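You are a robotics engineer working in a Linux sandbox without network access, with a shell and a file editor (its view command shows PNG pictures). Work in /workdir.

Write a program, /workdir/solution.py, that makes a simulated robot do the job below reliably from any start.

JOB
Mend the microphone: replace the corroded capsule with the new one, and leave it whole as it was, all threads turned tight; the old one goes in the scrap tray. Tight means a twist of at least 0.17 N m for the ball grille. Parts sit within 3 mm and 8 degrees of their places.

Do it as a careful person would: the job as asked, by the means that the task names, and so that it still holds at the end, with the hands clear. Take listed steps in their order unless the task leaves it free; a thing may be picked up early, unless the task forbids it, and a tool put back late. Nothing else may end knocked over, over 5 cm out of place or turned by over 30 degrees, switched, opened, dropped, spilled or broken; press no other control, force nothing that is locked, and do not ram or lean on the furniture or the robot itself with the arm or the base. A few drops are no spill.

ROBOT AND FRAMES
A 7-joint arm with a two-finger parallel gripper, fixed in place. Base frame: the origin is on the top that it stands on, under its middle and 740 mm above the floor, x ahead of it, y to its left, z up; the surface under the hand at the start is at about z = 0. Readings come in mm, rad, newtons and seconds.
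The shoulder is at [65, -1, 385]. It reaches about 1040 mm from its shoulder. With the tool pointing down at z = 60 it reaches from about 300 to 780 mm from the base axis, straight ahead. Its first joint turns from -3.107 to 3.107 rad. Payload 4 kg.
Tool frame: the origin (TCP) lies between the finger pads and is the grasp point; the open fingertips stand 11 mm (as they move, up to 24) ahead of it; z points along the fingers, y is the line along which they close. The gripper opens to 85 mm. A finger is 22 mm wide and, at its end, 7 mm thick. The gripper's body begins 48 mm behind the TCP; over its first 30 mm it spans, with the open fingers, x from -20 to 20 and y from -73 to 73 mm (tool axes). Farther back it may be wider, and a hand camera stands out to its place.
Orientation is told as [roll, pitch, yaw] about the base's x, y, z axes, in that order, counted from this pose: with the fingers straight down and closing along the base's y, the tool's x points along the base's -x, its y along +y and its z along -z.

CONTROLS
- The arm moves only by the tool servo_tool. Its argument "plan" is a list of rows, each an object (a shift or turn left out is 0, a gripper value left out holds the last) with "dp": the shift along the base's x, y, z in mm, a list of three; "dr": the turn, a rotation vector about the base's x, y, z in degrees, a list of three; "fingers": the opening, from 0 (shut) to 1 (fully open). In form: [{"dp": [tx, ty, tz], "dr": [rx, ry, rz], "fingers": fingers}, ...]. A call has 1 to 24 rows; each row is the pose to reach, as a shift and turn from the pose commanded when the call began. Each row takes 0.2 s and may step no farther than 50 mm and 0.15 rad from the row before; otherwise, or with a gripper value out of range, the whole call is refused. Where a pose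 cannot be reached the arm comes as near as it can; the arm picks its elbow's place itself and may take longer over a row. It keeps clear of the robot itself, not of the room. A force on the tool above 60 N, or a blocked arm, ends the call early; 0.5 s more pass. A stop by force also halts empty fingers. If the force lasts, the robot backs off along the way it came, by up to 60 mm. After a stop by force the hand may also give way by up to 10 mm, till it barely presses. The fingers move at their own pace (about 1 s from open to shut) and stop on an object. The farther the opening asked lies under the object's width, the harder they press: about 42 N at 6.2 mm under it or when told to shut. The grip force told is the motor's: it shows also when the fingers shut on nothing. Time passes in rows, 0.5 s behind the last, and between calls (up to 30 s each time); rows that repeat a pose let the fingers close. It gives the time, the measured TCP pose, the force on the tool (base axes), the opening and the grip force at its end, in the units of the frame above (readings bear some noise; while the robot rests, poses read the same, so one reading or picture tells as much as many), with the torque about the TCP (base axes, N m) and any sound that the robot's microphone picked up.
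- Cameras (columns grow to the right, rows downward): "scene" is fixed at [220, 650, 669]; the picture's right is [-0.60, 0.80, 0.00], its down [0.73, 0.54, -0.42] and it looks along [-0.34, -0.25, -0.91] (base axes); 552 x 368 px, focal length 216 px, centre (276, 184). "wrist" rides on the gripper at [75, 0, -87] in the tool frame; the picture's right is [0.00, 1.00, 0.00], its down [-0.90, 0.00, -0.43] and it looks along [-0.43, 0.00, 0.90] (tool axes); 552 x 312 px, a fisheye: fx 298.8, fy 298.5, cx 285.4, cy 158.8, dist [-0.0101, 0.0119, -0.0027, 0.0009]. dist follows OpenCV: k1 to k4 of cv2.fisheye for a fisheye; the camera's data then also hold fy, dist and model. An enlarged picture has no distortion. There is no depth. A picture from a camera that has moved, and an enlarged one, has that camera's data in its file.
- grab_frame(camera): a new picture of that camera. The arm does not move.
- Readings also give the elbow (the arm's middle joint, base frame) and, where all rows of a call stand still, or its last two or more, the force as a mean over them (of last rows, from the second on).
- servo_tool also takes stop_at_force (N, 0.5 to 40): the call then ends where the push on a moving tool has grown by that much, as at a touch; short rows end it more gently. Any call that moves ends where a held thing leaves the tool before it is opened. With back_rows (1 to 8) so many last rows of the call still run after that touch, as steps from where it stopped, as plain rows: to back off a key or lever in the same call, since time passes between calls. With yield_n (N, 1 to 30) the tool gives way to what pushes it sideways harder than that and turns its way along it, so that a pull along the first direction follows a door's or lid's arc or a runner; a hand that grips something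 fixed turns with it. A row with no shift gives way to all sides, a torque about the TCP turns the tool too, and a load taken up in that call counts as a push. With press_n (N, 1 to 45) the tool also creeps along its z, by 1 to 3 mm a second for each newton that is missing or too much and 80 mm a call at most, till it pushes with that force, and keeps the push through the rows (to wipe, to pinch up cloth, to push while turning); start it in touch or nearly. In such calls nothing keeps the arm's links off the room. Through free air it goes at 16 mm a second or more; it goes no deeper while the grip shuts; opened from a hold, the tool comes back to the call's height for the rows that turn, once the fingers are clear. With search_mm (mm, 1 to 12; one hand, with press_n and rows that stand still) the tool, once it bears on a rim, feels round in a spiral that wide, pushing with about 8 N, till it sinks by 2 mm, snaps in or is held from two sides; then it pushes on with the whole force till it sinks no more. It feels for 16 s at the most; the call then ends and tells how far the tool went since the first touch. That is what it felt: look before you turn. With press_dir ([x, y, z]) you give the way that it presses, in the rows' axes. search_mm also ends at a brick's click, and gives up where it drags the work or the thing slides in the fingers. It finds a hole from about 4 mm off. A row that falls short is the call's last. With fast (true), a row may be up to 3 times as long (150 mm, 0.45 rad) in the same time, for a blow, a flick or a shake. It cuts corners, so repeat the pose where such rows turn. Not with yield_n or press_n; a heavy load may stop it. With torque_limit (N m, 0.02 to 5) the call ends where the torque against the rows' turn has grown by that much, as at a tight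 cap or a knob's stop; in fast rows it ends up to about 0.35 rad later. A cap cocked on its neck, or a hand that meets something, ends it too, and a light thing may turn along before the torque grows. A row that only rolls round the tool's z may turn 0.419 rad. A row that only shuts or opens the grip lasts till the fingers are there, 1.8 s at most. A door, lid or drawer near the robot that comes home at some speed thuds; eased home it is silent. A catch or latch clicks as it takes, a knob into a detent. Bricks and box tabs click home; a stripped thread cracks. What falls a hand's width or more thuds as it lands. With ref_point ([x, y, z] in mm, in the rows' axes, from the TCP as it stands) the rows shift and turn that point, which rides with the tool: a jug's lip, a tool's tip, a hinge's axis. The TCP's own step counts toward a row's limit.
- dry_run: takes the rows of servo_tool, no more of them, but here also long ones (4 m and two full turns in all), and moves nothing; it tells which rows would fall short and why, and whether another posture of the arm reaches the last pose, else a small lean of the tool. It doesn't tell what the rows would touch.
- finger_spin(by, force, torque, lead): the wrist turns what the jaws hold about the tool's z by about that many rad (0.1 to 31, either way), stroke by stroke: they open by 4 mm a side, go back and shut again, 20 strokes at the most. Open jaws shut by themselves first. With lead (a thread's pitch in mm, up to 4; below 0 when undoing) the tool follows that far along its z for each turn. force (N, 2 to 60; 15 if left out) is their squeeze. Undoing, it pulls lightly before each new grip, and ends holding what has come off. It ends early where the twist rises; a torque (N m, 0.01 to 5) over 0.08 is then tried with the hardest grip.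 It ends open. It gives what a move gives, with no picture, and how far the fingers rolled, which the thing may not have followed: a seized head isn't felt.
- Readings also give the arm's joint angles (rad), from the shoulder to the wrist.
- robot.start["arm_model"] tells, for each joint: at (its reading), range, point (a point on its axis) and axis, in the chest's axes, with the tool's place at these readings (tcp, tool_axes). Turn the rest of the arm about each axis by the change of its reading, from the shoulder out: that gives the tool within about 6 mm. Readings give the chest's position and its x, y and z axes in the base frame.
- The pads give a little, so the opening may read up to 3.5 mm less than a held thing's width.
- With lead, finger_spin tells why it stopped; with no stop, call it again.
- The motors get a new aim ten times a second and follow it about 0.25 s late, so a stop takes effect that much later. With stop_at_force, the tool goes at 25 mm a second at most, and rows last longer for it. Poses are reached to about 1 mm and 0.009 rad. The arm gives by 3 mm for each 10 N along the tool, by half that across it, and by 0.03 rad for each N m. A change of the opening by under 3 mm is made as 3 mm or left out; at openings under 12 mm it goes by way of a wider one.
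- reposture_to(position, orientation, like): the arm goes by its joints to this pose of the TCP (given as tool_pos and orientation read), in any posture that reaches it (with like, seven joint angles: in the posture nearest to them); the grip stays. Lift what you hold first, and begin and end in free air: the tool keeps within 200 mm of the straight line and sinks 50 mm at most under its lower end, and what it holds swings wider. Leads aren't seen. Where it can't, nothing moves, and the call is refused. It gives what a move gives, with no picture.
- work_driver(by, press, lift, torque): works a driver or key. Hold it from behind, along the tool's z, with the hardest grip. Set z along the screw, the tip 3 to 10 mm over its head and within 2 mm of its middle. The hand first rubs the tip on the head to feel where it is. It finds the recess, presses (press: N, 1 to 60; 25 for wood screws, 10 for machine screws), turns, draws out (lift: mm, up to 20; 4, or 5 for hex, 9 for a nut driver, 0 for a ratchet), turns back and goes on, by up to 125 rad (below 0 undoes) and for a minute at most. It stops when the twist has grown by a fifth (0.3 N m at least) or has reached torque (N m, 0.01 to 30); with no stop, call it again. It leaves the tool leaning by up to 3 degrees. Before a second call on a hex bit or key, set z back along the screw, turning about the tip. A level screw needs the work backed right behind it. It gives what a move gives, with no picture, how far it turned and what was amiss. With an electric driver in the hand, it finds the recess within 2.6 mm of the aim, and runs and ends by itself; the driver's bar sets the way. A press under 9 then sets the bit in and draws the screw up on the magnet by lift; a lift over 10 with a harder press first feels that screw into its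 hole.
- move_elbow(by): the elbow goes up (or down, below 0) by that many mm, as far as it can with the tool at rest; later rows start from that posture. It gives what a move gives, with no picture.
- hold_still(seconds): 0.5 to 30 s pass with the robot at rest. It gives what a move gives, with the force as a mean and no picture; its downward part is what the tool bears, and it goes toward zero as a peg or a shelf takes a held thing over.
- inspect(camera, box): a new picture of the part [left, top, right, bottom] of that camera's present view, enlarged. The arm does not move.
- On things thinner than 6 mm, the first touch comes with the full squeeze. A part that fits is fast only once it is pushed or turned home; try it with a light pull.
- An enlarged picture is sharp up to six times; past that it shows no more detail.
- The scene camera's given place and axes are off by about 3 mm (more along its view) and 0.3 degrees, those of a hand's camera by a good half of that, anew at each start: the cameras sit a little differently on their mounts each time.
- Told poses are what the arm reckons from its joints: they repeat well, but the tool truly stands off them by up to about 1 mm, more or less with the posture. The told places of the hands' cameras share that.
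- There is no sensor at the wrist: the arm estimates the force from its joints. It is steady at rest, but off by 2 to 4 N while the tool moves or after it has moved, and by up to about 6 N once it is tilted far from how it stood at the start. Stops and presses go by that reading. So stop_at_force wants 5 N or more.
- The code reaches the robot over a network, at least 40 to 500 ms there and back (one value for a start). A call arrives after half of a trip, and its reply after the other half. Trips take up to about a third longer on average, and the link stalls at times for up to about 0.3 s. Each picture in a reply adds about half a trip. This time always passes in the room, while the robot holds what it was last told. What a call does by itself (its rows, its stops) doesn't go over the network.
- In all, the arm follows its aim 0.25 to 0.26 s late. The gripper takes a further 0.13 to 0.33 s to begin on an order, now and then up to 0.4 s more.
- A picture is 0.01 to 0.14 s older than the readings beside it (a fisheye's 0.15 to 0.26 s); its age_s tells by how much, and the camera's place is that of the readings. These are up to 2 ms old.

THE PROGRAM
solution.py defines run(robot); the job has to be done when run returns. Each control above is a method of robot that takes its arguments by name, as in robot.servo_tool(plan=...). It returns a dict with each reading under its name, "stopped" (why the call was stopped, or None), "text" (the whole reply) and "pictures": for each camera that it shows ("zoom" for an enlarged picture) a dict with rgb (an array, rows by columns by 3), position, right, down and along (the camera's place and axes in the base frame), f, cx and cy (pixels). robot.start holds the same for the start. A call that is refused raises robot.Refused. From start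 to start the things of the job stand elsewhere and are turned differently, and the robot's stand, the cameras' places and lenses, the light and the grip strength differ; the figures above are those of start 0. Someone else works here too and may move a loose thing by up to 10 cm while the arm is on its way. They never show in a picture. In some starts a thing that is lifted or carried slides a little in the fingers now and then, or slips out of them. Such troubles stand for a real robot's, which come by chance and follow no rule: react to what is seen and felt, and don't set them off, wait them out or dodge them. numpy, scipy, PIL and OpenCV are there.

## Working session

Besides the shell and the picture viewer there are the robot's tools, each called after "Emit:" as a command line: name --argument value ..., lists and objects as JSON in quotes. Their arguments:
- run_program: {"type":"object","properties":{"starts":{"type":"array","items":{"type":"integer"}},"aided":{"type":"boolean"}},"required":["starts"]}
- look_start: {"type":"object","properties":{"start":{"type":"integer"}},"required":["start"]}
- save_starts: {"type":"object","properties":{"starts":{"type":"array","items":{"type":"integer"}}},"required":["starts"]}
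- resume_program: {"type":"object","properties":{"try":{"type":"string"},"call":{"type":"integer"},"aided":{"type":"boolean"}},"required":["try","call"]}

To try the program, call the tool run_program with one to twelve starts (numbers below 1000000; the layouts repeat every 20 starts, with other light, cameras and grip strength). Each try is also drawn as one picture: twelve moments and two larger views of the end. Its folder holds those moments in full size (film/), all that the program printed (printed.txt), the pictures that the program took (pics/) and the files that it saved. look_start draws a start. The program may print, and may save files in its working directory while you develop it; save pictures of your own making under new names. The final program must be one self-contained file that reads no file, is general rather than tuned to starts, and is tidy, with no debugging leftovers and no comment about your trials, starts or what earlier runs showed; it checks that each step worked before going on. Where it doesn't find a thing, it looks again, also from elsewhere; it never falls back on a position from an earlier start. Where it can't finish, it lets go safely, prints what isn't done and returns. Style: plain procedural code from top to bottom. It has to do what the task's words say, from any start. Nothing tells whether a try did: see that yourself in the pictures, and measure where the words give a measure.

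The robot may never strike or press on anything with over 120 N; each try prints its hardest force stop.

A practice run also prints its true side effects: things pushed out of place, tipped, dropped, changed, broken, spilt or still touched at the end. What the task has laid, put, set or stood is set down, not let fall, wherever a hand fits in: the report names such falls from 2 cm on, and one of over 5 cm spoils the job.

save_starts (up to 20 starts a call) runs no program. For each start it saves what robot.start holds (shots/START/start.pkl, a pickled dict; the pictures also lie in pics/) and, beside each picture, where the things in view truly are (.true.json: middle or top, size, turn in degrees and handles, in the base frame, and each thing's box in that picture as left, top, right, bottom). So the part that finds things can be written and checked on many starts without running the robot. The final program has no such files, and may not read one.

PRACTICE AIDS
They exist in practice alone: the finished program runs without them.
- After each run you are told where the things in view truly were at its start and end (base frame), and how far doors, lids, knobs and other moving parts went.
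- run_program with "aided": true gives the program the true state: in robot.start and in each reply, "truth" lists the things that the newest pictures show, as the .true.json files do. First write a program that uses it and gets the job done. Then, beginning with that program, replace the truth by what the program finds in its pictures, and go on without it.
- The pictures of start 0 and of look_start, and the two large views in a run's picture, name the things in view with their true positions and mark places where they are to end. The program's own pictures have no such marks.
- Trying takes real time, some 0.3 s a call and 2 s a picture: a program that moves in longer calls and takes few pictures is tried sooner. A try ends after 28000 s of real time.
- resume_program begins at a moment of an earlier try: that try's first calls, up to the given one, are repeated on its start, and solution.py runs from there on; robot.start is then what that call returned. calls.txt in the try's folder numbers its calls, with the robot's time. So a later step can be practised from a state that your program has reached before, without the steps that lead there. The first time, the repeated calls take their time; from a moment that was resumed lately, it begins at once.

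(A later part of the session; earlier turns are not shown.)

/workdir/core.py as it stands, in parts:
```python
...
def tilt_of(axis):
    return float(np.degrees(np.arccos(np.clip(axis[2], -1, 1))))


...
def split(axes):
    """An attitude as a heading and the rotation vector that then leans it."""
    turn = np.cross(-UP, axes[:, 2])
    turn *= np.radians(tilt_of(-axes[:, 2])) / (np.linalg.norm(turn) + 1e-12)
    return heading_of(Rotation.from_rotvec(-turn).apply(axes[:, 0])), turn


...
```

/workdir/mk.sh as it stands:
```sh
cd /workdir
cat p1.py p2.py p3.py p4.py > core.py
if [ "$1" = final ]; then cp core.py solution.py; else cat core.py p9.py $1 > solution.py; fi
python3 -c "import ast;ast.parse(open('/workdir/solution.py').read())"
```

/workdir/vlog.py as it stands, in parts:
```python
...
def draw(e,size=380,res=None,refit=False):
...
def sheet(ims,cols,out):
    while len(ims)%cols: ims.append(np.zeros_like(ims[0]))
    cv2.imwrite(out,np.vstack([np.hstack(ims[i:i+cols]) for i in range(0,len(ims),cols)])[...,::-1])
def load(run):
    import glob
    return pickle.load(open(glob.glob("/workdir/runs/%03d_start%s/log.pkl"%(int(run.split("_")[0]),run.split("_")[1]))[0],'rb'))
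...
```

```bash
cd /workdir && cat p4.py
```

```text
# ---------------------------------------------------------------- picking up and setting down

def grip_point(name, middle, axis, axes):
    """The TCP's place for gripping the part, far enough back that the fingertips miss the table."""
    grip = GRIPS[name]
    point = middle + axis * grip.point * (abs(axis @ axes[:, 1]) < 0.7)
    ahead = tip_length(grip.width) + (11 * abs(axes[2, 0]) + 2.5 - point[2]) / -axes[2, 2]
    return point - axes[:, 2] * max(grip.ahead, ahead)


def open_for(name, axis, axes):
    end_on = abs(axis @ axes[:, 1]) > 0.7
    return (np.ptp(corners(name)[:, 1]) if end_on else GRIPS[name].width) + 18


def awkwardness(job, heights, points, p, heading, lean):
    """A cost for holding the hand so, infinite where it would touch something or not reach."""
    axes, wound = attitude(heading, lean), abs(wrap(heading - bearing(p)))
    extent = stretch(p, axes)
    if wound > (150 if abs(lean) < 10 else 100) or not 370 < extent < WRIST_REACH:
        return np.inf
    room = headroom(job, heights, points, p, axes)
    if room < 0:
        return np.inf
    return max(0, 30 - room) / 10 + wound / 100 + max(0, abs(extent - 570) - 90) / 40


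def choose_grip(job, name, place, aim):
    """The heading and lean with which to take a resting part, or None. The aim is 'straight'
    (from right above), 'turn' (so that it can be set down more upright) or 'any'."""
    tilt, side = tilt_of(place.axis), heading_of(place.axis)
    on_end = tilt < 8 or tilt > 172
    half_turn = min(tilt, 90.0) / 2
    if on_end:
        leans = {"straight": [0], "turn": [45, -45], "any": [0, 20, -20, 40, -40]}[aim]
        options = [(bearing(place.middle) + h, lean) for h in range(-150, 151, 15) for lean in leans]
    elif aim == "turn":
        options = [(side, half_turn), (side + 180, -half_turn)]
    else:
        turns = (0, 180) if name == "grille" else (0, 180, 90, 270)
        options = [(side + h, lean) for h in turns for lean in (0, 20, -20, 40, -40)]
    heights, hulls, best = relief(job, without=name), {}, (np.inf, None)
    for heading, lean in options:
        axes = attitude(heading, lean)
        opening = open_for(name, place.axis, axes)
        points = hulls.setdefault(opening, hull(job, opening))
        cost = awkwardness(job, heights, points, grip_point(name, place.middle, place.axis, axes), heading, lean)
        cost += abs(lean) / 20 + (lean > 0) + (opening > GRIPS[name].width + 19)
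        best = min(best, (cost, (heading, lean)), key=lambda entry: entry[0])
    return best[1]


def close_on(job, name, middle, axis, width):
    """Shuts the fingers on the part and notes how it sits in them."""
    grip = GRIPS[name]
    hold = 26.0 if name == "filter" and middle[2] > 100 else grip.hold
    if not -5 < fingers(job, hold and hold + width - grip.width) - width < 3:
        let_go(job)
        raise Setback(f"the fingers missed the {name}")
    axes = tool_axes(job)
    job.held = SimpleNamespace(name=name, middle=axes.T @ (middle - tcp(job)) * [1, 0, 1],
                               axis=axes.T @ axis, first_seen=None)


def pick_up(job, name, upright):
    """Finds the part and takes it. With upright, the grip is one from right above if it stands
    on its foot and else one that can turn it; returns whether it is the former."""
    for _ in range(8):
        place = whereabouts(job, name)
        stands = tilt_of(place.axis) < 8
        wanted = choose_grip(job, name, place, "straight" if stands else "turn") if upright else None
        heading, lean = wanted or choose_grip(job, name, place, "any") or (None, None)
        if heading is None:
            job.false_leads.append(job.places.pop(name).middle)
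            continue
        axes = attitude(heading, lean)
        opening = open_for(name, place.axis, axes)
        fingers(job, opening)
        travel(job, grip_point(name, place.middle, place.axis, axes) + UP * (20 + opening / 2), axes)
        seen = see_resting(job, name, place.middle)
        if seen is None:
            job.false_leads.append(job.places.pop(name).middle)
            continue
        job.places[name] = seen
        if np.linalg.norm(seen.middle - place.middle) > 8 or seen.axis @ place.axis < np.cos(np.radians(7)):
            continue
        if 8 < tilt_of(seen.axis) < 172:
            axes = attitude(heading + wrap(heading_of(seen.axis) - heading_of(place.axis)), lean)
        target = grip_point(name, seen.middle, seen.axis, axes)
        line_up(job, target + UP * (10 + opening / 2), axes)
        if feel(job, target, 7.0) > 3:
            move(job, tcp(job) + UP * 40)
            del job.places[name]
            continue
        close_on(job, name, seen.middle, seen.axis, opening - 18)
        check_held(job)
        job.vacated.append(job.places.pop(name).middle)
        job.false_leads = []
        move(job, tcp(job) + UP * 25, step=10.0)
        return bool(wanted) and stands
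    raise Setback(f"the {name} could not be taken")


def resting_lean(job):
    """The lean that brings the held part to the most upright way of resting within easy reach."""
    axis = job.held.axis
    if abs(axis[1]) > 0.7:
        return 0.0
    in_hand, lying = np.degrees(np.arctan2(axis[0], -axis[2])), GRIPS[job.held.name].lying
    leans = [wrap(tilt - in_hand) for tilt in (0.0, lying, -lying, 180.0)]
    return next((lean for lean in leans if abs(lean) < 53), min(leans, key=abs))


def touchdown(job, spot, axes, floor=0.0):
    """The TCP's place at which the held part rests on this spot."""
    return flat(spot) + UP * (floor + rest_height(job.held.name, axes @ job.held.axis)) - axes @ job.held.middle


def choose_spot(job, lean):
    """A roomy bare spot near the microphone for the held part, and the heading to take there."""
    name, heights = job.held.name, relief(job)
    room = ndimage.distance_transform_edt(heights == 0) * CELL
    spots, room = job.cells[::6, ::6].reshape(-1, 3), room[::6, ::6].ravel()
    reach = np.linalg.norm(flat(SHOULDER)[:2] - spots[:, :2], axis=1)
    costs = (np.linalg.norm(spots - job.mic, axis=1) + 0.3 * np.linalg.norm(spots - flat(tcp(job)), axis=1)
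             + 4 * np.maximum(0, 85 - room) + 2 * np.maximum(0, abs(reach - 560) - 60))
    costs[(room < 45) | (reach < 400) | (reach > 690)] = np.inf
    points, best = hull(job, job.reading["gripper_width"] + 18), (np.inf, None)
    for index in np.argsort(costs)[:min(120, np.isfinite(costs).sum())]:
        if costs[index] > best[0]:
            break
        spot = spots[index]
        for heading in bearing(spot) + np.arange(-135, 136, 15):
            axes = attitude(heading, lean)
            cost = awkwardness(job, heights, points, touchdown(job, spot, axes), heading, lean)
            axis = axes @ job.held.axis
            if 30 < tilt_of(axis) < 150:
                side = heading_of(axis)
                cost += min(awkwardness(job, heights, points, spot + UP * 30, h, l)
                            for h, l in ((side, 45), (side + 180, -45)))
            best = min(best, (costs[index] + 25 * cost, (spot, heading)), key=lambda entry: entry[0])
    if best[1] is None:
        raise Unfinished(f"there is no room on the table for the {name}")
    return best[1]


def is_bare(job, spot):
    """Whether the hand camera shows mat at the spot, beside the held part and the fingers."""
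    picture = snapshot(job)
    points = grid_around(flat(spot), level(0), level(90), 36.0, 4.0)
    rays = unit(points - picture["position"]) @ tool_axes(job)
    tint, inside = sample(picture["tint"], project(picture, points))
    shown = inside & (rays[:, 0] / rays[:, 2] > -0.42)
    return np.sum(shown & (likeness(tint, "mat") < 0.2)) < 12


def set_down(job):
    """Sets the held part on a free spot of the table, as upright as this grip allows."""
    name = job.held.name
    for _ in range(4):
        lean = resting_lean(job)
        spot, heading = choose_spot(job, lean)
        axes = attitude(heading, lean)
        travel(job, touchdown(job, spot, axes) + UP * 70, axes)
        if not is_bare(job, spot):
            survey(job)
            continue
        move(job, touchdown(job, spot, axes) + UP * 16, axes, 20.0)
        check_held(job)
        axes = attitude(heading, resting_lean(job))
        target = touchdown(job, spot, axes)
        move(job, target + UP * 10, axes)
        if feel(job, target - UP * (1.0 if name == "filter" else 3.0), 5.0, 6.0) > 9:
            move(job, tcp(job) + UP * 30)
            survey(job)
            continue
        middle, axis = held_pose(job)
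        job.places[name] = SimpleNamespace(middle=middle, axis=UP if tilt_of(axis) < 15 else axis)
        let_go(job)
        move(job, tcp(job) + UP * 45, step=15.0)
        return
    raise Unfinished(f"the {name} could not be set down")


def pick_upright(job, name):
    """Ends holding the part from right above, after standing it on its foot if need be."""
    for _ in range(6):
        if pick_up(job, name, upright=True):
            return
        set_down(job)
    raise Setback(f"the {name} could not be stood upright")


# ---------------------------------------------------------------- work at the microphone

def work_attitude(job, lean=0.0):
    return attitude(bearing(job.mic), lean)


def sight_grille(job, picture, reach):
    """One sighting of the grille for the calibration: where the camera was and where it saw it."""
    seen = see_seated(job, "grille", reach, picture, (3, 3, 2, 0.05, 0.05, 0.05))
    if seen:
        job.sightings.append((picture["position"], tool_axes(job), seen.middle - picture["position"]))
    return seen


def calibrate(job):
    """Solves for the microphone's axis and the hand camera's mounting error from the sightings."""
    def misses(x):
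        grille, turn = np.array([x[0], x[1], SEATS["grille"]]), Rotation.from_rotvec(x[5:])
        rows = [x[2:5] / 1.8, x[5:] / np.radians(0.2)]
        for eye, axes, sight in job.sightings:
            sight = axes @ turn.apply(axes.T @ sight)
            miss = eye + axes @ x[2:5] + sight - grille
            rows += [np.cross(miss, unit(sight)) / (0.0015 * np.linalg.norm(sight)),
                     [miss @ unit(sight) / (1e-4 * sight @ sight)]]
        return np.concatenate(rows)

    x = least_squares(misses, np.concatenate([job.mic[:2], np.zeros(6)]), loss="soft_l1", f_scale=2.0,
                      x_scale=[1] * 5 + [0.005] * 3).x
    job.mic, job.camera_error = flat(x), x[2:]


def holder_leads(job):
    """Places where the holder may be: from the first pictures, then from a sweep of the table."""
    def ranked(pictures):
        found = [lead for picture in pictures for lead in spot_holders(prepare(dict(picture)))]
        return [middle for _, middle in sorted(found, key=lambda lead: -lead[0])[:3]]

    first = bearing(tcp(job))
    yield from ranked(job.robot.start["pictures"].values())
    for turn in (0, 35, -35, -70, -105):
        yield from ranked(list(look_round(job, SHOULDER + 560 * level(first + turn))))


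def find_microphone(job):
    """Finds the microphone, calibrates the hand camera on its grille and maps the table."""
    for job.mic in holder_leads(job):
        job.sightings = []
        if reach_of(job.mic) > 720:
            continue
        side = 1 if job.reading["joint angles"][6] > 0 else -1
        move(job, job.mic + UP * SURVEY_HEIGHT, attitude(bearing(job.mic) + side * 135))
        seen = sight_grille(job, close_up(job, job.mic + UP * SEATS["grille"], 85), 50.0)
        if seen:
            job.mic = flat(seen.middle)
            break
    else:
        raise Unfinished("the microphone is nowhere to be seen")
    views = []
    for picture in look_round(job, job.mic):
        sight_grille(job, picture, 6.0)
        views.append((picture, tool_axes(job)))
    for turn, back in ((-135, 0), (-45, 55), (45, 0), (135, 55)):
        heading = bearing(job.mic) + side * turn
        move(job, job.mic + UP * 205 - level(heading) * back, attitude(heading))
        sight_grille(job, close_up(job, job.mic + UP * SEATS["grille"], 38), 6.0)
    if len(job.sightings) < 6:
        raise Unfinished("the grille cannot be made out")
    calibrate(job)
    map_table(job, [picture for picture, _ in views])
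    found = candidates(job, "new capsule")
    if found:
        job.places["new capsule"] = found[0]


def hover(job, height, lean=0.0):
    travel(job, job.mic + UP * height, work_attitude(job, lean))
    raise_elbow(job)


def grip_seated(job, name):
    """Takes hold of a part that sits on the microphone."""
    grip, middle, axes = GRIPS[name], job.mic + UP * SEATS[name], work_attitude(job)
    fingers(job, grip.width + 22)
    hover(job, SEATS[name] + 65)
    seen = see_seated(job, name)
    if seen is None:
        raise Setback(f"the {name} is not on the microphone")
    job.mic = flat(seen.middle)
    target = job.mic + UP * (SEATS[name] + grip.point + grip.ahead)
    line_up(job, target + UP * 30, axes)
    if feel(job, target, 7.0) > 3:
        raise Setback(f"the fingers do not get round the {name}")
    close_on(job, name, seen.middle, UP, grip.width)


def unscrew(job):
    """Turns the gripped grille off its thread and lifts it clear."""
    job.held = None
    for _ in range(5):
        if "come off" in (act(job, "finger_spin", by=-31, force=40, lead=-THREAD_PITCH)["stopped"] or ""):
            break
    else:
        raise Unfinished("the grille does not come off its thread")
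    job.held = SimpleNamespace(name="grille", middle=np.array([0, 0, 4.0]), axis=-UP, first_seen=(0, 0))
    lift_off(job, "filter")


def lift_off(job, uncovered):
    """Lifts the gripped part straight off the microphone."""
    job.on_top = uncovered
    clear = SEATS[uncovered or "socket"] + corners(uncovered or "socket")[-1, 1] + 12
    bottom = held_pose(job)[0][2] + corners(job.held.name)[0, 1]
    move(job, tcp(job) + UP * (clear - bottom), step=8.0)
    check_held(job)


def thrust(job, distance):
    """Shifts the aim up or down. Under load the arm also gives along its length, so the aim
    moves that way too, which keeps the force upright."""
    return nudge(job, (UP + 0.3 * level(bearing(job.mic))) * distance)


def pull_capsule(job):
    """Pulls the gripped capsule out of its socket."""
    start = tcp(job)[2]
    for _ in range(10):
        if nudge(job, (UP + 0.15 * level(bearing(job.mic))) * 2.5)["stopped"] or tcp(job)[2] > start + 3:
            break
    line_up(job, job.mic + UP * (start + 9), tool_axes(job))
    lift_off(job, None)
    if np.linalg.norm(held_pose(job)[0] - job.mic - UP * SEATS["old capsule"]) < 10:
        raise Setback("the old capsule is stuck")


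def put_in_tray(job):
    """Sets the held capsule down in the scrap tray, leaning the hand where the tray is far."""
    for _ in range(5):
        if job.tray is None:
            survey(job)
            continue
        tray = job.tray
        heights, points = relief(job, without="tray"), hull(job, job.reading["gripper_width"] + 16)
        options = []
        for heading in bearing(tray.middle) + np.arange(-135, 136, 15):
            for lean in (0, -15, -30, -45, 15, 30):
                p = touchdown(job, tray.middle, attitude(heading, lean), 4.0)
                options.append((awkwardness(job, heights, points, p, heading, lean) + abs(lean) / 20, heading, lean))
        cost, heading, lean = min(options)
        if np.isinf(cost):
            raise Unfinished("the hand cannot get into the scrap tray")
        axes = attitude(heading, lean)
        travel(job, touchdown(job, tray.middle, axes, 4.0) - axes[:, 2] * 150, axes)
        job.tray = spot_tray(snapshot(job), tray.middle)
        if job.tray is None or np.linalg.norm(job.tray.middle - tray.middle) > 12:
            job.tray = None
            continue
        move(job, touchdown(job, job.tray.middle, axes, 4.0) + UP * 30, axes, 25.0)
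        check_held(job)
        if feel(job, touchdown(job, job.tray.middle, axes, 0.0), 5.0, 7.0) > 12:
            move(job, tcp(job) + UP * 40)
            job.tray = None
            continue
        let_go(job)
        move(job, tcp(job) + UP * 35, step=15.0)
        move(job, tcp(job) - axes[:, 2] * 115)
        return
    raise Unfinished("the scrap tray cannot be found")


def is_in_tray(job):
    """Whether the hand camera shows the old capsule inside the tray's walls."""
    picture = close_up(job, job.tray.middle + UP * 12, 75)
    guesses = [(grid_around(job.tray.middle + UP * (4 + rest_height("old capsule", axis)),
                            level(0), level(90), 45.0, 3.0), axis) for axis in resting_axes("old capsule", 30.0)]
    best = max((colour_match("old capsule", picture, middles, axis).max() for middles, axis in guesses))
    return best > 0.6


def bring_over(job, under, rim):
    """Brings the held part's foot onto the microphone's axis, just over the height of the rim
    that it has to pass. The part under it is sighted first, from the same posture."""
    name = job.held.name
    foot = corners(name)[0, 1]

    def pose(height):
        axes = work_attitude(job, resting_lean(job))
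        return job.mic + UP * (height - foot) - axes @ job.held.middle, axes

    travel(job, *pose(rim + (80 if name == "grille" else 55)))
    raise_elbow(job)
    seen = see_seated(job, under)
    if seen is None:
        raise Setback(f"the {under} is not to be seen on the microphone")
    job.mic = flat(seen.middle)
    check_held(job)
    move(job, *pose(rim + 12), step=20.0)
    check_held(job)
    if abs(resting_lean(job)) > 12:
        raise Setback(f"the {name} has turned in the fingers")
    line_up(job, *pose(rim + 4))


def sink(job, depth, force, tries=2):
    """Lowers the held part till a touch, at most to this depth under its seat, and returns
    how far over its seat it then is."""
    seat = SEATS[job.held.name]
    feel(job, tcp(job) + UP * (seat - depth - held_pose(job)[0][2]), force, depth + 4.5, tries)
    check_held(job)
    return held_pose(job)[0][2] - seat


def seat_held(job, under, rim):
    """Lowers the held part onto its seat, lifting it and aiming anew where it catches on the rim."""
    name = job.held.name
    for _ in range(3):
        bring_over(job, under, rim)
        if name == "filter":
            over = sink(job, 0.5, 5.0, tries=1)
            fitted = over < 11 and tilt_of(held_pose(job)[1]) < 10
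        else:
            over = sink(job, 2.0, 7.0)
            if over > 5.5:
                act(job, "servo_tool", plan=[{}] * 3, press_n=10, search_mm=3)
                over = sink(job, 2.0, 7.0)
            fitted = over < 5.5
        if fitted:
            job.on_top = name
            return
        move(job, tcp(job) + UP * 30, step=10.0)
    raise Setback(f"the {name} does not go onto its seat")


def press_capsule(job):
    """Pushes the capsule home with the shut fingertips, till it snaps in."""
    top = SEATS["new capsule"] + corners("new capsule")[-1, 1] + tip_length(0)
    move(job, job.mic + UP * (top + 12), work_attitude(job), 10.0)
    fingers(job, 0)
    for _ in range(2):
        if "snap" in job.heard:
            break
        line_up(job, job.mic + UP * (top + 8), work_attitude(job))
        feel(job, job.mic + UP * (top - 3), 6.0, 6.0)
        rest, pushed = job.reading["force"][2], 0.0
        while "snap" not in job.heard and job.reading["force"][2] - rest < 48 and pushed < 45:
            pushed += 2.5
            if thrust(job, -2.5)["stopped"]:
                break
        thrust(job, pushed)
        move(job, job.mic + UP * (top + 12), step=10.0)
    return "snap" in job.heard


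def is_seated(job, name):
    """Whether the hand camera shows the part upright and at its height on the microphone."""
    fingers(job, GRIPS[name].width + 22)
    hover(job, SEATS[name] + 62)
    seen = see_seated(job, name, slack=(0.1, 0.1, 4, 5, 5, 0.05))
    return seen is not None and abs(seen.middle[2] - SEATS[name]) < 2.2 and tilt_of(seen.axis) < 5


def twist_held(job):
    """The twist with which the gripped grille resists being turned further, and how far it gave."""
    fingers(job, 0)
    rest, start = job.reading["wrist_torque"][2], split(tool_axes(job))[0]
    twist = 0.0
    for _ in range(20):
        twist = nudge(job, (0, 0, 0), (0, 0, -0.5))["wrist_torque"][2] - rest
        if twist > TIGHTEN_TO:
            break
    gave = wrap(start - split(tool_axes(job))[0])
    fingers(job, GRIPS["grille"].width + 22)
    return twist, gave


def screw_on(job):
    """Turns the grille down its thread and tightens it; returns the twist measured at the end."""
    job.held = None
    for _ in range(6):
        reply = act(job, "finger_spin", by=31, force=20, torque=TIGHTEN_TO, lead=THREAD_PITCH)
        if reply["stopped"]:
            twist, _ = twist_held(job)
            if twist > TIGHTEN_TO:
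                return twist
    return 0.0


# ---------------------------------------------------------------- the job's steps

def remove_grille(job):
    if job.on_top == "grille":
        grip_seated(job, "grille")
        unscrew(job)
        set_down(job)


def remove_filter(job):
    if job.on_top == "filter":
        grip_seated(job, "filter")
        lift_off(job, "old capsule")
        set_down(job)


def scrap_old_capsule(job):
    if job.on_top == "old capsule":
        grip_seated(job, "old capsule")
        pull_capsule(job)
    else:
        pick_up(job, "old capsule", upright=False)
    put_in_tray(job)
    if not is_in_tray(job):
        raise Setback("the old capsule is not in the tray")


def fit_new_capsule(job):
    if job.on_top is None:
        pick_upright(job, "new capsule")
        job.heard = ""
        seat_held(job, "socket", SEATS["socket"])
        let_go(job)
    if not press_capsule(job) or not is_seated(job, "new capsule"):
        raise Setback("the new capsule has not snapped in")


def fit_filter(job):
    if job.on_top == "new capsule":
        pick_upright(job, "filter")
        seat_held(job, "new capsule", SEATS["new capsule"] + corners("new capsule")[-1, 1])
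        let_go(job)
    if not is_seated(job, "filter"):
        raise Setback("the filter does not sit right")


def fit_grille(job):
    if job.on_top == "filter":
        pick_upright(job, "grille")
        seat_held(job, "filter", SEATS["filter"] + corners("filter")[-1, 1])
    twist = screw_on(job)
    if twist < TIGHTEN_TO or not is_seated(job, "grille"):
        raise Setback("the grille is not screwed home")
    print(f"The grille holds a twist of {twist:.2f} N m.")


def regroup(job):
    """After a setback: sets down what is still held, or else opens the hand and lifts it."""
    if job.held:
        move(job, tcp(job) + UP * 30, step=10.0)
        set_down(job)
    else:
        fingers(job, job.reading["gripper_width"] + 20)
    rise(job)


def run(robot):
    job = SimpleNamespace(robot=robot, reading=robot.start, heard="", held=None, on_top="grille", places={},
                          vacated=[], false_leads=[], tray=None, camera_error=np.zeros(6))
    axes, picture = tool_axes(job), robot.start["pictures"]["wrist"]
    job.lens = dict(picture, position=axes.T @ (picture["position"] - tcp(job)),
                    **{key: axes.T @ picture[key] for key in ("right", "down", "along")})
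    steps = [("find the microphone", find_microphone), ("unscrew the grille", remove_grille),
             ("take off the pop filter", remove_filter), ("put the old capsule in the tray", scrap_old_capsule),
             ("fit the new capsule", fit_new_capsule), ("put the pop filter back", fit_filter),
             ("screw the grille tight", fit_grille)]
    try:
        while steps:
            for attempt in range(6):
                try:
                    if attempt:
                        regroup(job)
                    steps[0][1](job)
                    break
                except Setback as setback:
                    print(f"Setback: {setback}.")
            else:
                raise Unfinished("all attempts failed")
            steps.pop(0)
        print("The microphone is mended.")
    except (Unfinished, robot.Refused) as reason:
        print(f"Stopped: {reason}. Not done: {', '.join(what for what, _ in steps)}.")
    try:
        regroup(job)
    except (Setback, Unfinished, robot.Refused) as reason:
        print(f"The hand could not withdraw: {reason}.")
```

```bash
cd /workdir && cat p8.py p9.py vlog.py tile.py
```

```text
# ---------------------------------------------------------------- truth-driven held pose (data collection)
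def check_held(job):
    held=job.held; name=held.name
    middle,axis=held_pose(job); axes=tool_axes(job)
    pic=close_up(job,middle,corners(name).max()+14)
    t=_D['truth'].get(_N[name])
    _D['log'].append(dict(name=name,kind='held',pic={k:v for k,v in pic.items() if k!='tint'},res=SimpleNamespace(middle=middle,axis=axis,share=0,colour=0),truth=t,n=job.robot.n,tcp=tcp(job),axes=axes,held=True,hid=id(held),w=job.reading['gripper_width']))
    if t is None or job.reading['gripper_width']<GRIPS[name].width-5 or np.linalg.norm(t['centre']-middle)>30:
        print('   LOST',name,t,job.reading['gripper_width'])
        job.held=None; job.places.pop(name,None); raise Setback('slipped')
    d=axes.T@(np.array(t['centre'])-middle)
    print('   held#%d'%job.robot.n,name,'d(tool)',d,'tilt %.1f true %d'%(tilt_of(axis),t['tilt']),'w',job.reading['gripper_width'])
    if not hasattr(held,'d0'): held.d0=d if np.linalg.norm(d)<3 else 0*d
    if np.linalg.norm((d-held.d0)[[0,2]])>1.6:
        held.middle=held.middle+(d-held.d0)*[1,0,1]; print('   SLID',d-held.d0)
    tl=tilt_of(axis); tl=min(tl,180-tl) if t['tilt']<=90 else tl
    if abs(tl-t['tilt'])>3:
        best=None
        for a in np.arange(-45,46,1.0):
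            ax=Rotation.from_rotvec(axes[:,1]*np.radians(a)).apply(axis)
            if abs(tilt_of(ax)-t['tilt'])<0.8:
                m,_=held_pose(job)
                s=edge_match(name,pic,grid_around(m,axes[:,0],axes[:,2],2,0.5),ax).max()-abs(a)*0.003
                if best is None or s>best[0]: best=(s,ax,a)
        if best: held.axis=axes.T@best[1]; print('   TURNED',best[2])


# ---------------------------------------------------------------- development wrapper
import pickle as _pk, time as _tm
np.set_printoptions(precision=2,suppress=True,linewidth=200)
_D=dict(truth={},log=[],job=None)
_N={'grille':'ball grille','filter':'pop filter','old capsule':'corroded capsule','new capsule':'new capsule'}
class _Rob:
    def __init__(s,r): s.r=r; s.start=r.start; s.Refused=r.Refused; s.n=0
    def __getattr__(s,k):
        def f(**kw):
            s.n+=1
            try: r=getattr(s.r,k)(**kw)
            except s.r.Refused as e: print('   REFUSED',k,e); raise
            if k in('inspect','grab_frame'): _D['truth']={t['name']:t for t in r.get('truth',[]) if 'centre' in t}
            st=r.get('stopped')
            if (st and 'as much as was asked' not in st) or r.get('heard') or k=='finger_spin' or 'search_mm' in kw:
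                print('   #%d t%.0f'%(s.n,r['clock']),k,(st or '')[:90],'|',r.get('heard',''),r.get('fingers rolled',''),r['tool_pos'],r['force'],r['gripper_width'])
            return r
        return f
def _w(name,post=None,pre=False):
    f=globals()[name]
    def g(*a,**k):
        job=_D['job']=a[0] if isinstance(a[0],SimpleNamespace) else _D['job']
        if pre: print('#%d t%.0f %s'%(job.robot.n,job.reading['clock'],name),[x for x in a[1:] if isinstance(x,str)],'q',np.array(job.reading['joint angles']))
        r=f(*a,**k)
        if post: post(r,*a,**k)
        return r
    globals()[name]=g
def _rec(r,name,picture,guesses,frame,slack,keep=6):
    t=_D['truth'].get(_N.get(name)); job=_D['job']
    _D['log'].append(dict(name=name,pic={k:v for k,v in picture.items() if k!='tint'},guesses=[(g.astype('f4'),a) for g,a in guesses],frame=frame,slack=slack,keep=keep,res=r,truth=t,n=job.robot.n,tcp=tcp(job),axes=tool_axes(job),held=bool(job.held),w=job.reading['gripper_width']))
    print('   see#%d'%job.robot.n,name,'HELD' if job.held else '',None if r is None else '%s tilt %.1f sh %.2f col %.2f'%(r.middle,tilt_of(r.axis),r.share,r.colour),'| true',t and (t['centre'],t['tilt']))
_w('recognise',_rec)
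for _n in 'find_microphone remove_grille remove_filter scrap_old_capsule fit_new_capsule fit_filter fit_grille regroup survey pick_up set_down put_in_tray bring_over press_capsule screw_on'.split(): _w(_n,pre=True)
_w('calibrate',lambda r,job:print('   calib',job.mic,job.camera_error[:3],np.degrees(job.camera_error[3:])))
_w('candidates',lambda r,job,n:print('   cand',n,[(c.middle.round().tolist(),round(heading_of(c.axis)),round(tilt_of(c.axis)),round(float(c.score),2)) for c in r[:3]]))
_w('choose_grip',lambda r,job,n,p,aim:print('   grip',n,aim,r and (round(r[0]),round(r[1])),'bearing',round(bearing(p.middle))))
_w('choose_spot',lambda r,job,l:print('   spot',r[0].round(),round(r[1]),round(l)))
_w('sink',lambda r,job,*a,**k:print('   sink over %.1f'%r,tcp(job),job.reading['force']))
_w('twist_held',lambda r,job:print('   twist',np.array(r)))
_w('is_in_tray',lambda r,job:print('   in tray',r,job.tray.middle))
_w('is_bare',lambda r,job,s:r or print('   not bare',s))
def _mp(r,job,pics):
    _D['log'].append(dict(name='map',pics=[{k:v for k,v in p.items() if k!='tint'} for p in pics],mic=job.mic,truth=_D['truth'],n=job.robot.n)); print('   tray',job.tray and job.tray.middle)
_w('map_table',_mp)
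_run=run
def run(robot):
    try: _run(_Rob(robot))
    finally: _pk.dump(_D['log'],open('log.pkl','wb')); print('cpu',round(_tm.process_time()))
import sys,pickle,numpy as np,cv2,importlib
import core as m
def draw(e,size=380,res=None,refit=False):
    pic=m.prepare(dict(e['pic'])); r=e['res'] if not refit else res
    im=pic['rgb'].copy(); h,w=im.shape[:2]; s=size/max(h,w)
    im=cv2.resize(im,None,fx=s,fy=s,interpolation=cv2.INTER_AREA if s<1 else cv2.INTER_CUBIC)
    im=(255*(im/255.)**0.7).astype(np.uint8)
    raw=im.copy()
    if r is not None:
        _,px,_,_=m.drawn(e['name'],pic,r.middle,r.axis)
        for p in px: cv2.circle(im,(int(round((p[0]+.5)*s*4)),int(round((p[1]+.5)*s*4))),4,(255,0,255),-1,cv2.LINE_AA,2)
    out=np.zeros((size,size,3),np.uint8); out[:im.shape[0],:im.shape[1]]=im[:size,:size]
    cv2.putText(out,'#%d %s %s'%(e['n'],e['name'],'' if r is None else '%.2f %.2f t%.0f'%(r.share,r.colour,m.tilt_of(r.axis))),(3,14),0,0.45,(255,255,0),1,cv2.LINE_AA)
    return out
def sheet(ims,cols,out):
    while len(ims)%cols: ims.append(np.zeros_like(ims[0]))
    cv2.imwrite(out,np.vstack([np.hstack(ims[i:i+cols]) for i in range(0,len(ims),cols)])[...,::-1])
def load(run):
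    import glob
    return pickle.load(open(glob.glob("/workdir/runs/%03d_start%s/log.pkl"%(int(run.split("_")[0]),run.split("_")[1]))[0],'rb'))
if __name__=='__main__':
    L=load(sys.argv[1]); ns=[int(a) for a in sys.argv[2:]]
    ims=[draw(e,420) for e in L if e['name']!='map' and (e['n'] in ns if ns else e['n']>20)]
    sheet(ims,min(3,len(ims)) if len(ims)<10 else 4,'/tmp/v.png')
import sys
from PIL import Image, ImageDraw
out=sys.argv[1]; cols=int(sys.argv[2]); sc=float(sys.argv[3]); fs=sys.argv[4:]
ims=[Image.open(f).convert('RGB') for f in fs]
ims=[i.resize((int(i.width*sc),int(i.height*sc)),Image.LANCZOS) if sc!=1 else i for i in ims]
w=max(i.width for i in ims); h=max(i.height for i in ims)
rows=(len(ims)+cols-1)//cols
W=Image.new('RGB',(w*cols,h*rows))
d=ImageDraw.Draw(W)
for k,(i,f) in enumerate(zip(ims,fs)):
    W.paste(i,(w*(k%cols),h*(k//cols))); d.text((w*(k%cols)+3,h*(k//cols)+3),'/'.join(f.split('/')[-3:]).replace('/pics',''),fill=(255,255,0))
W.save(out)
```

```bash
cd /workdir && sh mk.sh p8.py && cat > /tmp/h1.py <<'E'
import sys; sys.path.insert(0,'/workdir')
from vlog import *
np.set_printoptions(precision=1,suppress=True,linewidth=200)
for run in '17_0 17_1 17_2 22_3 22_4 22_5 22_6 22_7 22_8'.split():
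    L=load(run)
    H=[e for e in L if e.get('kind')=='held']
    print(run,len(L),len(H))
    if run in ('17_1','22_4'):
      for e in H:
        t=e['truth']
        d=None if t is None else e['axes'].T@(np.array(t['centre'])-e['res'].middle)
        print('  ',e['n'],e['name'],'inhand',e['axes'].T@(e['res'].middle-e['tcp']),e['axes'].T@e['res'].axis,'d',d,'tilt',round(m.tilt_of(e['res'].axis)),t and t['tilt'],e['w'],e['pic']['rgb'].shape)
E
python3 /tmp/h1.py; nproc
```

```text
17_0 48 23
17_1 60 29
   32 grille inhand [0. 0. 4.] [ 0. -0. -1.] d [ 0.4  0.9 -0.1] tilt 0 0 51.5 (552, 552, 3)
   39 grille inhand [0. 0. 4.] [-0. -0. -1.] d [-1.4 -0.1 -0.8] tilt 0 0 51.1 (552, 552, 3)
   54 filter inhand [-0.  -0.  13.9] [-0. -0. -1.] d [-1.8 -0.1 -0.1] tilt 0 1 32.4 (552, 552, 3)
   58 filter inhand [-0.   0.  13.9] [-0.  0. -1.] d [-85.6  -2.  151.2] tilt 0 180 32.0 (552, 552, 3)
   77 old capsule inhand [-0.2  0.  20.1] [ 0. -0. -1.] d [-3.1 -0.1  0.3] tilt 0 6 24.2 (552, 552, 3)
   82 old capsule inhand [-3.4 -0.  20.4] [ 0.1 -0.  -1. ] d [ 0.9 -0.2 -0.6] tilt 6 6 24.2 (552, 552, 3)
   98 new capsule inhand [-4.5 -0.  15.8] [ 1. -0. -0.] d [-2.3  0.4  0. ] tilt 90 90 23.8 (552, 552, 3)
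   104 new capsule inhand [-6.9  0.  15.8] [ 1. -0. -0.] d [27.2 16.7 39.4] tilt 90 90 0.0 (552, 552, 3)
   126 new capsule inhand [ 3.7 -0.  14.7] [-1. -0.  0.] d [ 1.5 -0.8 -0. ] tilt 90 90 23.8 (552, 552, 3)
   132 new capsule inhand [ 3.7  0.  14.7] [-1. -0.  0.] d [ 0.8  0.9 -0.2] tilt 90 90 23.8 (552, 552, 3)
   144 new capsule inhand [ 3.7  0.  24.6] [-0.7  0.  -0.7] d [-0.2  0.6 -0.2] tilt 90 90 24.2 (552, 552, 3)
   148 new capsule inhand [ 3.7  0.  24.6] [-0.7  0.  -0.7] d [26.4 22.9 75.3] tilt 0 90 0.0 (552, 552, 3)
   171 new capsule inhand [ 4.6 -0.  15.1] [-1.  0.  0.] d [-0.7  0.6  0. ] tilt 90 90 23.8 (552, 552, 3)
   177 new capsule inhand [ 4.6  0.  15.1] [-1.  0.  0.] d [-1.1  0.5  0.1] tilt 90 90 23.8 (552, 552, 3)
   189 new capsule inhand [ 3.8 -0.  24.9] [-0.7  0.  -0.7] d [-0.   0.2 -0. ] tilt 90 90 24.2 (552, 552, 3)
   195 new capsule inhand [ 3.8  0.  24.9] [-0.7  0.  -0.7] d [0.3 0.3 0.6] tilt 0 1 23.8 (552, 552, 3)
   210 new capsule inhand [-0.1  0.  20. ] [ 0.  0. -1.] d [-1.8 -0.1 -0.5] tilt 0 0 24.2 (552, 552, 3)
   213 new capsule inhand [-0.1  0.  20. ] [ 0.  0. -1.] d [-40.2 -17.1 182. ] tilt 0 90 0.0 (552, 552, 3)
   235 new capsule inhand [ 3.5 -0.  15. ] [-1. -0. -0.] d [-0.3  0.5 -0. ] tilt 90 90 23.0 (552, 552, 3)
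   241 new capsule inhand [ 3.5 -0.  15. ] [-1. -0. -0.] d [ 1.3 -1.   0.6] tilt 90 90 23.0 (552, 552, 3)
   256 new capsule inhand [ 3.3 -0.  24.2] [-0.7  0.  -0.7] d [ 1.3 -0.9  1.3] tilt 90 90 23.8 (552, 552, 3)
   263 new capsule inhand [ 3.3  0.  24.2] [-0.7  0.  -0.7] d [0.9 0.6 1. ] tilt 0 0 23.8 (552, 552, 3)
   276 new capsule inhand [ 0.1 -0.  19.1] [ 0. -0. -1.] d [-1.6  0.1 -0.5] tilt 0 0 23.8 (552, 552, 3)
   282 new capsule inhand [ 0.1 -0.  19.1] [ 0. -0. -1.] d [-0.6  0.   1.2] tilt 0 0 23.8 (552, 552, 3)
   284 new capsule inhand [ 0.1 -0.  19.1] [ 0. -0. -1.] d [-0.9  0.2  0.6] tilt 0 0 23.8 (552, 552, 3)
   288 new capsule inhand [ 0.1 -0.  19.1] [ 0. -0. -1.] d [-1.7 -0.4  0.6] tilt 0 0 23.8 (552, 552, 3)
   323 filter inhand [ 0.2  0.  14.1] [-0.  0.  1.] d [-1.7  0.8 -0. ] tilt 180 180 30.8 (552, 552, 3)
   327 filter inhand [ 0.2  0.  14.1] [-0.  0.  1.] d [-1.8  0.5  1.1] tilt 180 180 30.8 (552, 552, 3)
   331 filter inhand [-1.6 -0.  15.2] [-0.  0.  1.] d [-0.1  0.1 -0.8] tilt 179 180 30.8 (552, 552, 3)
17_2 52 23
22_3 46 22
22_4 54 28
   33 grille inhand [ 0. -0.  4.] [ 0.  0. -1.] d [ 0.2  0.2 -1.8] tilt 0 0 50.0 (552, 552, 3)
   39 grille inhand [0. 0. 4.] [ 0.  0. -1.] d [-0.1 -1.1 -1.9] tilt 0 0 50.0 (552, 552, 3)
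   55 filter inhand [ 0.4  0.  14.6] [ 0.  0. -1.] d [-2.5  0.  -0.2] tilt 0 1 32.1 (552, 552, 3)
   61 filter inhand [ 0.4 -0.  14.6] [ 0. -0. -1.] d [-3.3 -0.8  0.4] tilt 0 1 32.1 (552, 552, 3)
   86 old capsule inhand [-0.4 -0.  19.6] [ 0. -0. -1.] d [-1.7 -0.6  0.5] tilt 0 1 23.5 (552, 552, 3)
   91 old capsule inhand [-0.4 -0.  19.6] [ 0. -0. -1.] d [-3.2 -0.6  3.2] tilt 15 14 23.5 (552, 552, 3)
   105 new capsule inhand [ 3.9  0.  14.9] [-1.  0. -0.] d [-0.8 -0.8 -0. ] tilt 90 90 23.5 (552, 552, 3)
   111 new capsule inhand [ 3.9  0.  14.9] [-1.  0. -0.] d [ 0.5 -1.2 -0.6] tilt 90 90 23.5 (552, 552, 3)
   123 new capsule inhand [ 3.1 -0.  24.4] [-0.7  0.  -0.7] d [ 0.7 -0.4  0.7] tilt 90 90 23.5 (552, 552, 3)
   129 new capsule inhand [ 3.1 -0.  24.4] [-0.7  0.  -0.7] d [-0.5 -0.1  0.6] tilt 0 1 23.5 (552, 552, 3)
   144 new capsule inhand [ 0.2 -0.  19.8] [-0. -0. -1.] d [-1.4 -0.5 -0.5] tilt 0 0 24.0 (552, 552, 3)
   150 new capsule inhand [ 0.2  0.  19.8] [-0. -0. -1.] d [-1.7 -0.6  0.6] tilt 0 1 24.0 (552, 552, 3)
   152 new capsule inhand [ 0.2  0.  19.8] [-0. -0. -1.] d [-2.3 -0.4 -0.2] tilt 0 1 24.0 (552, 552, 3)
   155 new capsule inhand [ 0.2  0.  19.8] [-0. -0. -1.] d [-1.3 -0.5 -0.3] tilt 0 0 24.0 (552, 552, 3)
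   181 filter inhand [-0.3  0.  14.2] [ 0. -0. -1.] d [-2.2 -1.1  0. ] tilt 0 0 28.9 (552, 552, 3)
   187 filter inhand [-0.3 -0.  14.2] [ 0. -0. -1.] d [-2.  -0.8 -0.1] tilt 0 0 28.9 (552, 552, 3)
   189 filter inhand [-0.3 -0.  14.2] [ 0. -0. -1.] d [-1.4 -0.5  0. ] tilt 0 0 28.9 (552, 552, 3)
   195 filter inhand [-0.3  0.  14.2] [ 0. -0. -1.] d [-2.5  0.  -4.2] tilt 0 3 30.8 (552, 552, 3)
   200 filter inhand [-0.7  0.  10. ] [ 0. -0. -1.] d [-2.6  0.2 -0.6] tilt 0 3 32.1 (552, 552, 3)
   202 filter inhand [-0.7 -0.  10. ] [ 0. -0. -1.] d [-2.5 -0.9  0.2] tilt 0 3 32.1 (552, 552, 3)
   208 filter inhand [-0.7 -0.  10. ] [ 0. -0. -1.] d [-2. -1. -0.] tilt 0 3 31.6 (552, 552, 3)
   213 filter inhand [-0.7  0.  10. ] [ 0. -0. -1.] d [-2.1 -0.8 -0.3] tilt 1 2 31.6 (552, 552, 3)
   215 filter inhand [-0.7 -0.  10. ] [ 0. -0. -1.] d [-2.6 -0.1 -0.9] tilt 0 3 31.6 (552, 552, 3)
   221 filter inhand [-0.7 -0.  10. ] [ 0. -0. -1.] d [-2.1 -0.8 -1.1] tilt 0 2 31.6 (552, 552, 3)
   237 grille inhand [-0.4 -0.   2.4] [ 0.  0. -1.] d [-1.2 -0.  -0. ] tilt 0 0 50.0 (552, 552, 3)
   242 grille inhand [-0.4  0.   2.4] [ 0.  0. -1.] d [-1.2 -0.4 -5.6] tilt 0 0 49.7 (552, 552, 3)
   244 grille inhand [-0.4  0.  -3.2] [ 0.  0. -1.] d [-0.5 -0.3  0.1] tilt 0 0 49.7 (552, 552, 3)
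   247 grille inhand [-0.4  0.  -3.2] [ 0.  0. -1.] d [-1.1 -1.   0.3] tilt 0 3 49.7 (552, 552, 3)
22_5 47 22
22_6 47 22
22_7 48 21
22_8 49 22
2
```

```bash
cd /workdir && cat > /tmp/h2.py <<'E'
import sys; sys.path.insert(0,'/workdir')
from vlog import *
L=load(sys.argv[1]); H=[e for e in L if e.get('kind')=='held']
ns=[int(a) for a in sys.argv[2:]]
sheet([draw(e,330) for e in H if e['n'] in ns],4,'/tmp/v.png')
E
python3 /tmp/h2.py 22_4 33 39 55 61 86 91 105 123 129 144 152 155 181 189 237 242
```

```text
(no output)
```

View /tmp/v.png

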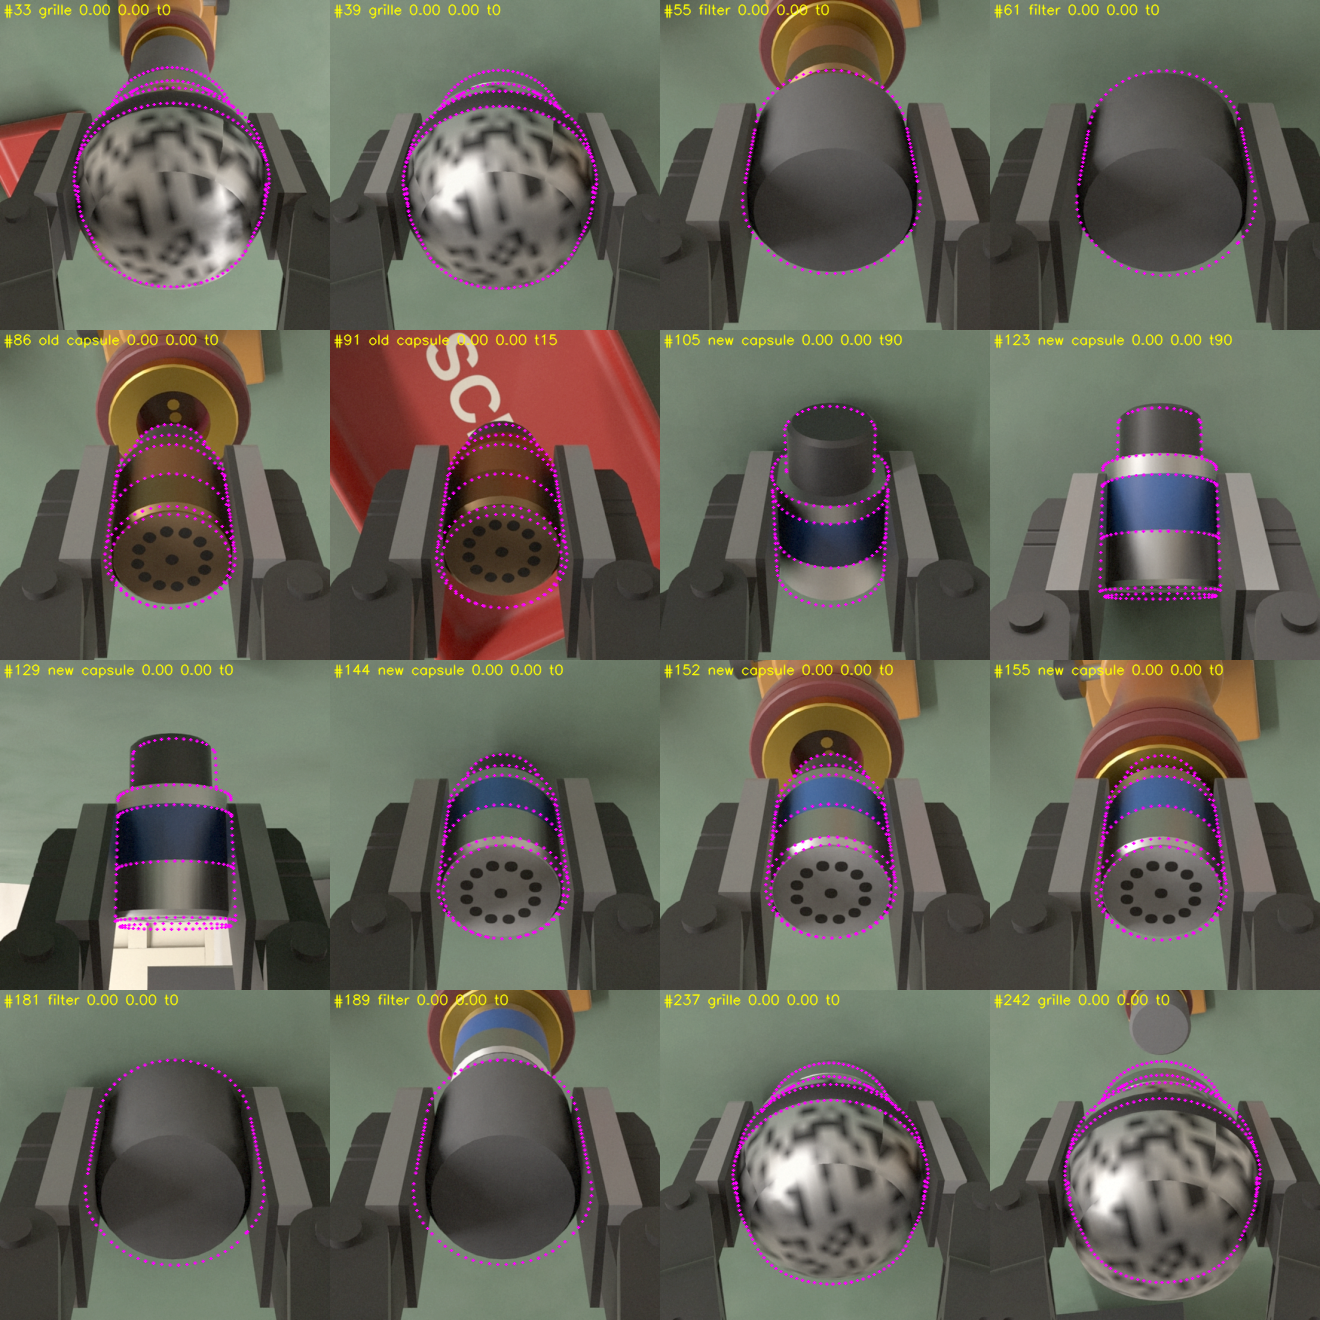

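```bash
cd /workdir && cat > /tmp/h3.py <<'E'
import sys; sys.path.insert(0,'/workdir')
from vlog import *
ims=[]
for run in ['22_4','22_5']:
    L=load(run)
    G=[e for e in L if e['name']=='grille']
    print([(e['n'],e.get('kind'),e['pic']['rgb'].shape[:2]) for e in G])
    H=[e for e in G if e['n']>12]
    for e in (H[0],H[1],[h for h in H if h.get('kind')][1],[h for h in H if not h.get('kind') and h['n']>100][0],H[-1]):
        ims.append(draw(e,460))
sheet(ims[:9],3,'/tmp/v.png')
E
python3 /tmp/h3.py
```

```text
[(2, None, (552, 552)), (4, None, (312, 552)), (6, None, (312, 552)), (8, None, (312, 552)), (10, None, (312, 552)), (12, None, (552, 552)), (14, None, (552, 552)), (16, None, (552, 552)), (18, None, (552, 552)), (23, None, (552, 552)), (33, 'held', (552, 552)), (39, 'held', (552, 552)), (230, None, (552, 552)), (237, 'held', (552, 552)), (242, 'held', (552, 552)), (244, 'held', (552, 552)), (247, 'held', (552, 552)), (258, None, (552, 552))]
[(2, None, (552, 552)), (4, None, (312, 552)), (6, None, (312, 552)), (8, None, (312, 552)), (10, None, (312, 552)), (12, None, (552, 552)), (14, None, (552, 552)), (16, None, (552, 552)), (18, None, (552, 552)), (22, None, (552, 552)), (29, 'held', (552, 552)), (36, 'held', (552, 552)), (203, None, (552, 552)), (210, 'held', (552, 552)), (215, 'held', (552, 552)), (217, 'held', (552, 552)), (220, 'held', (552, 552)), (231, None, (552, 552))]
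```

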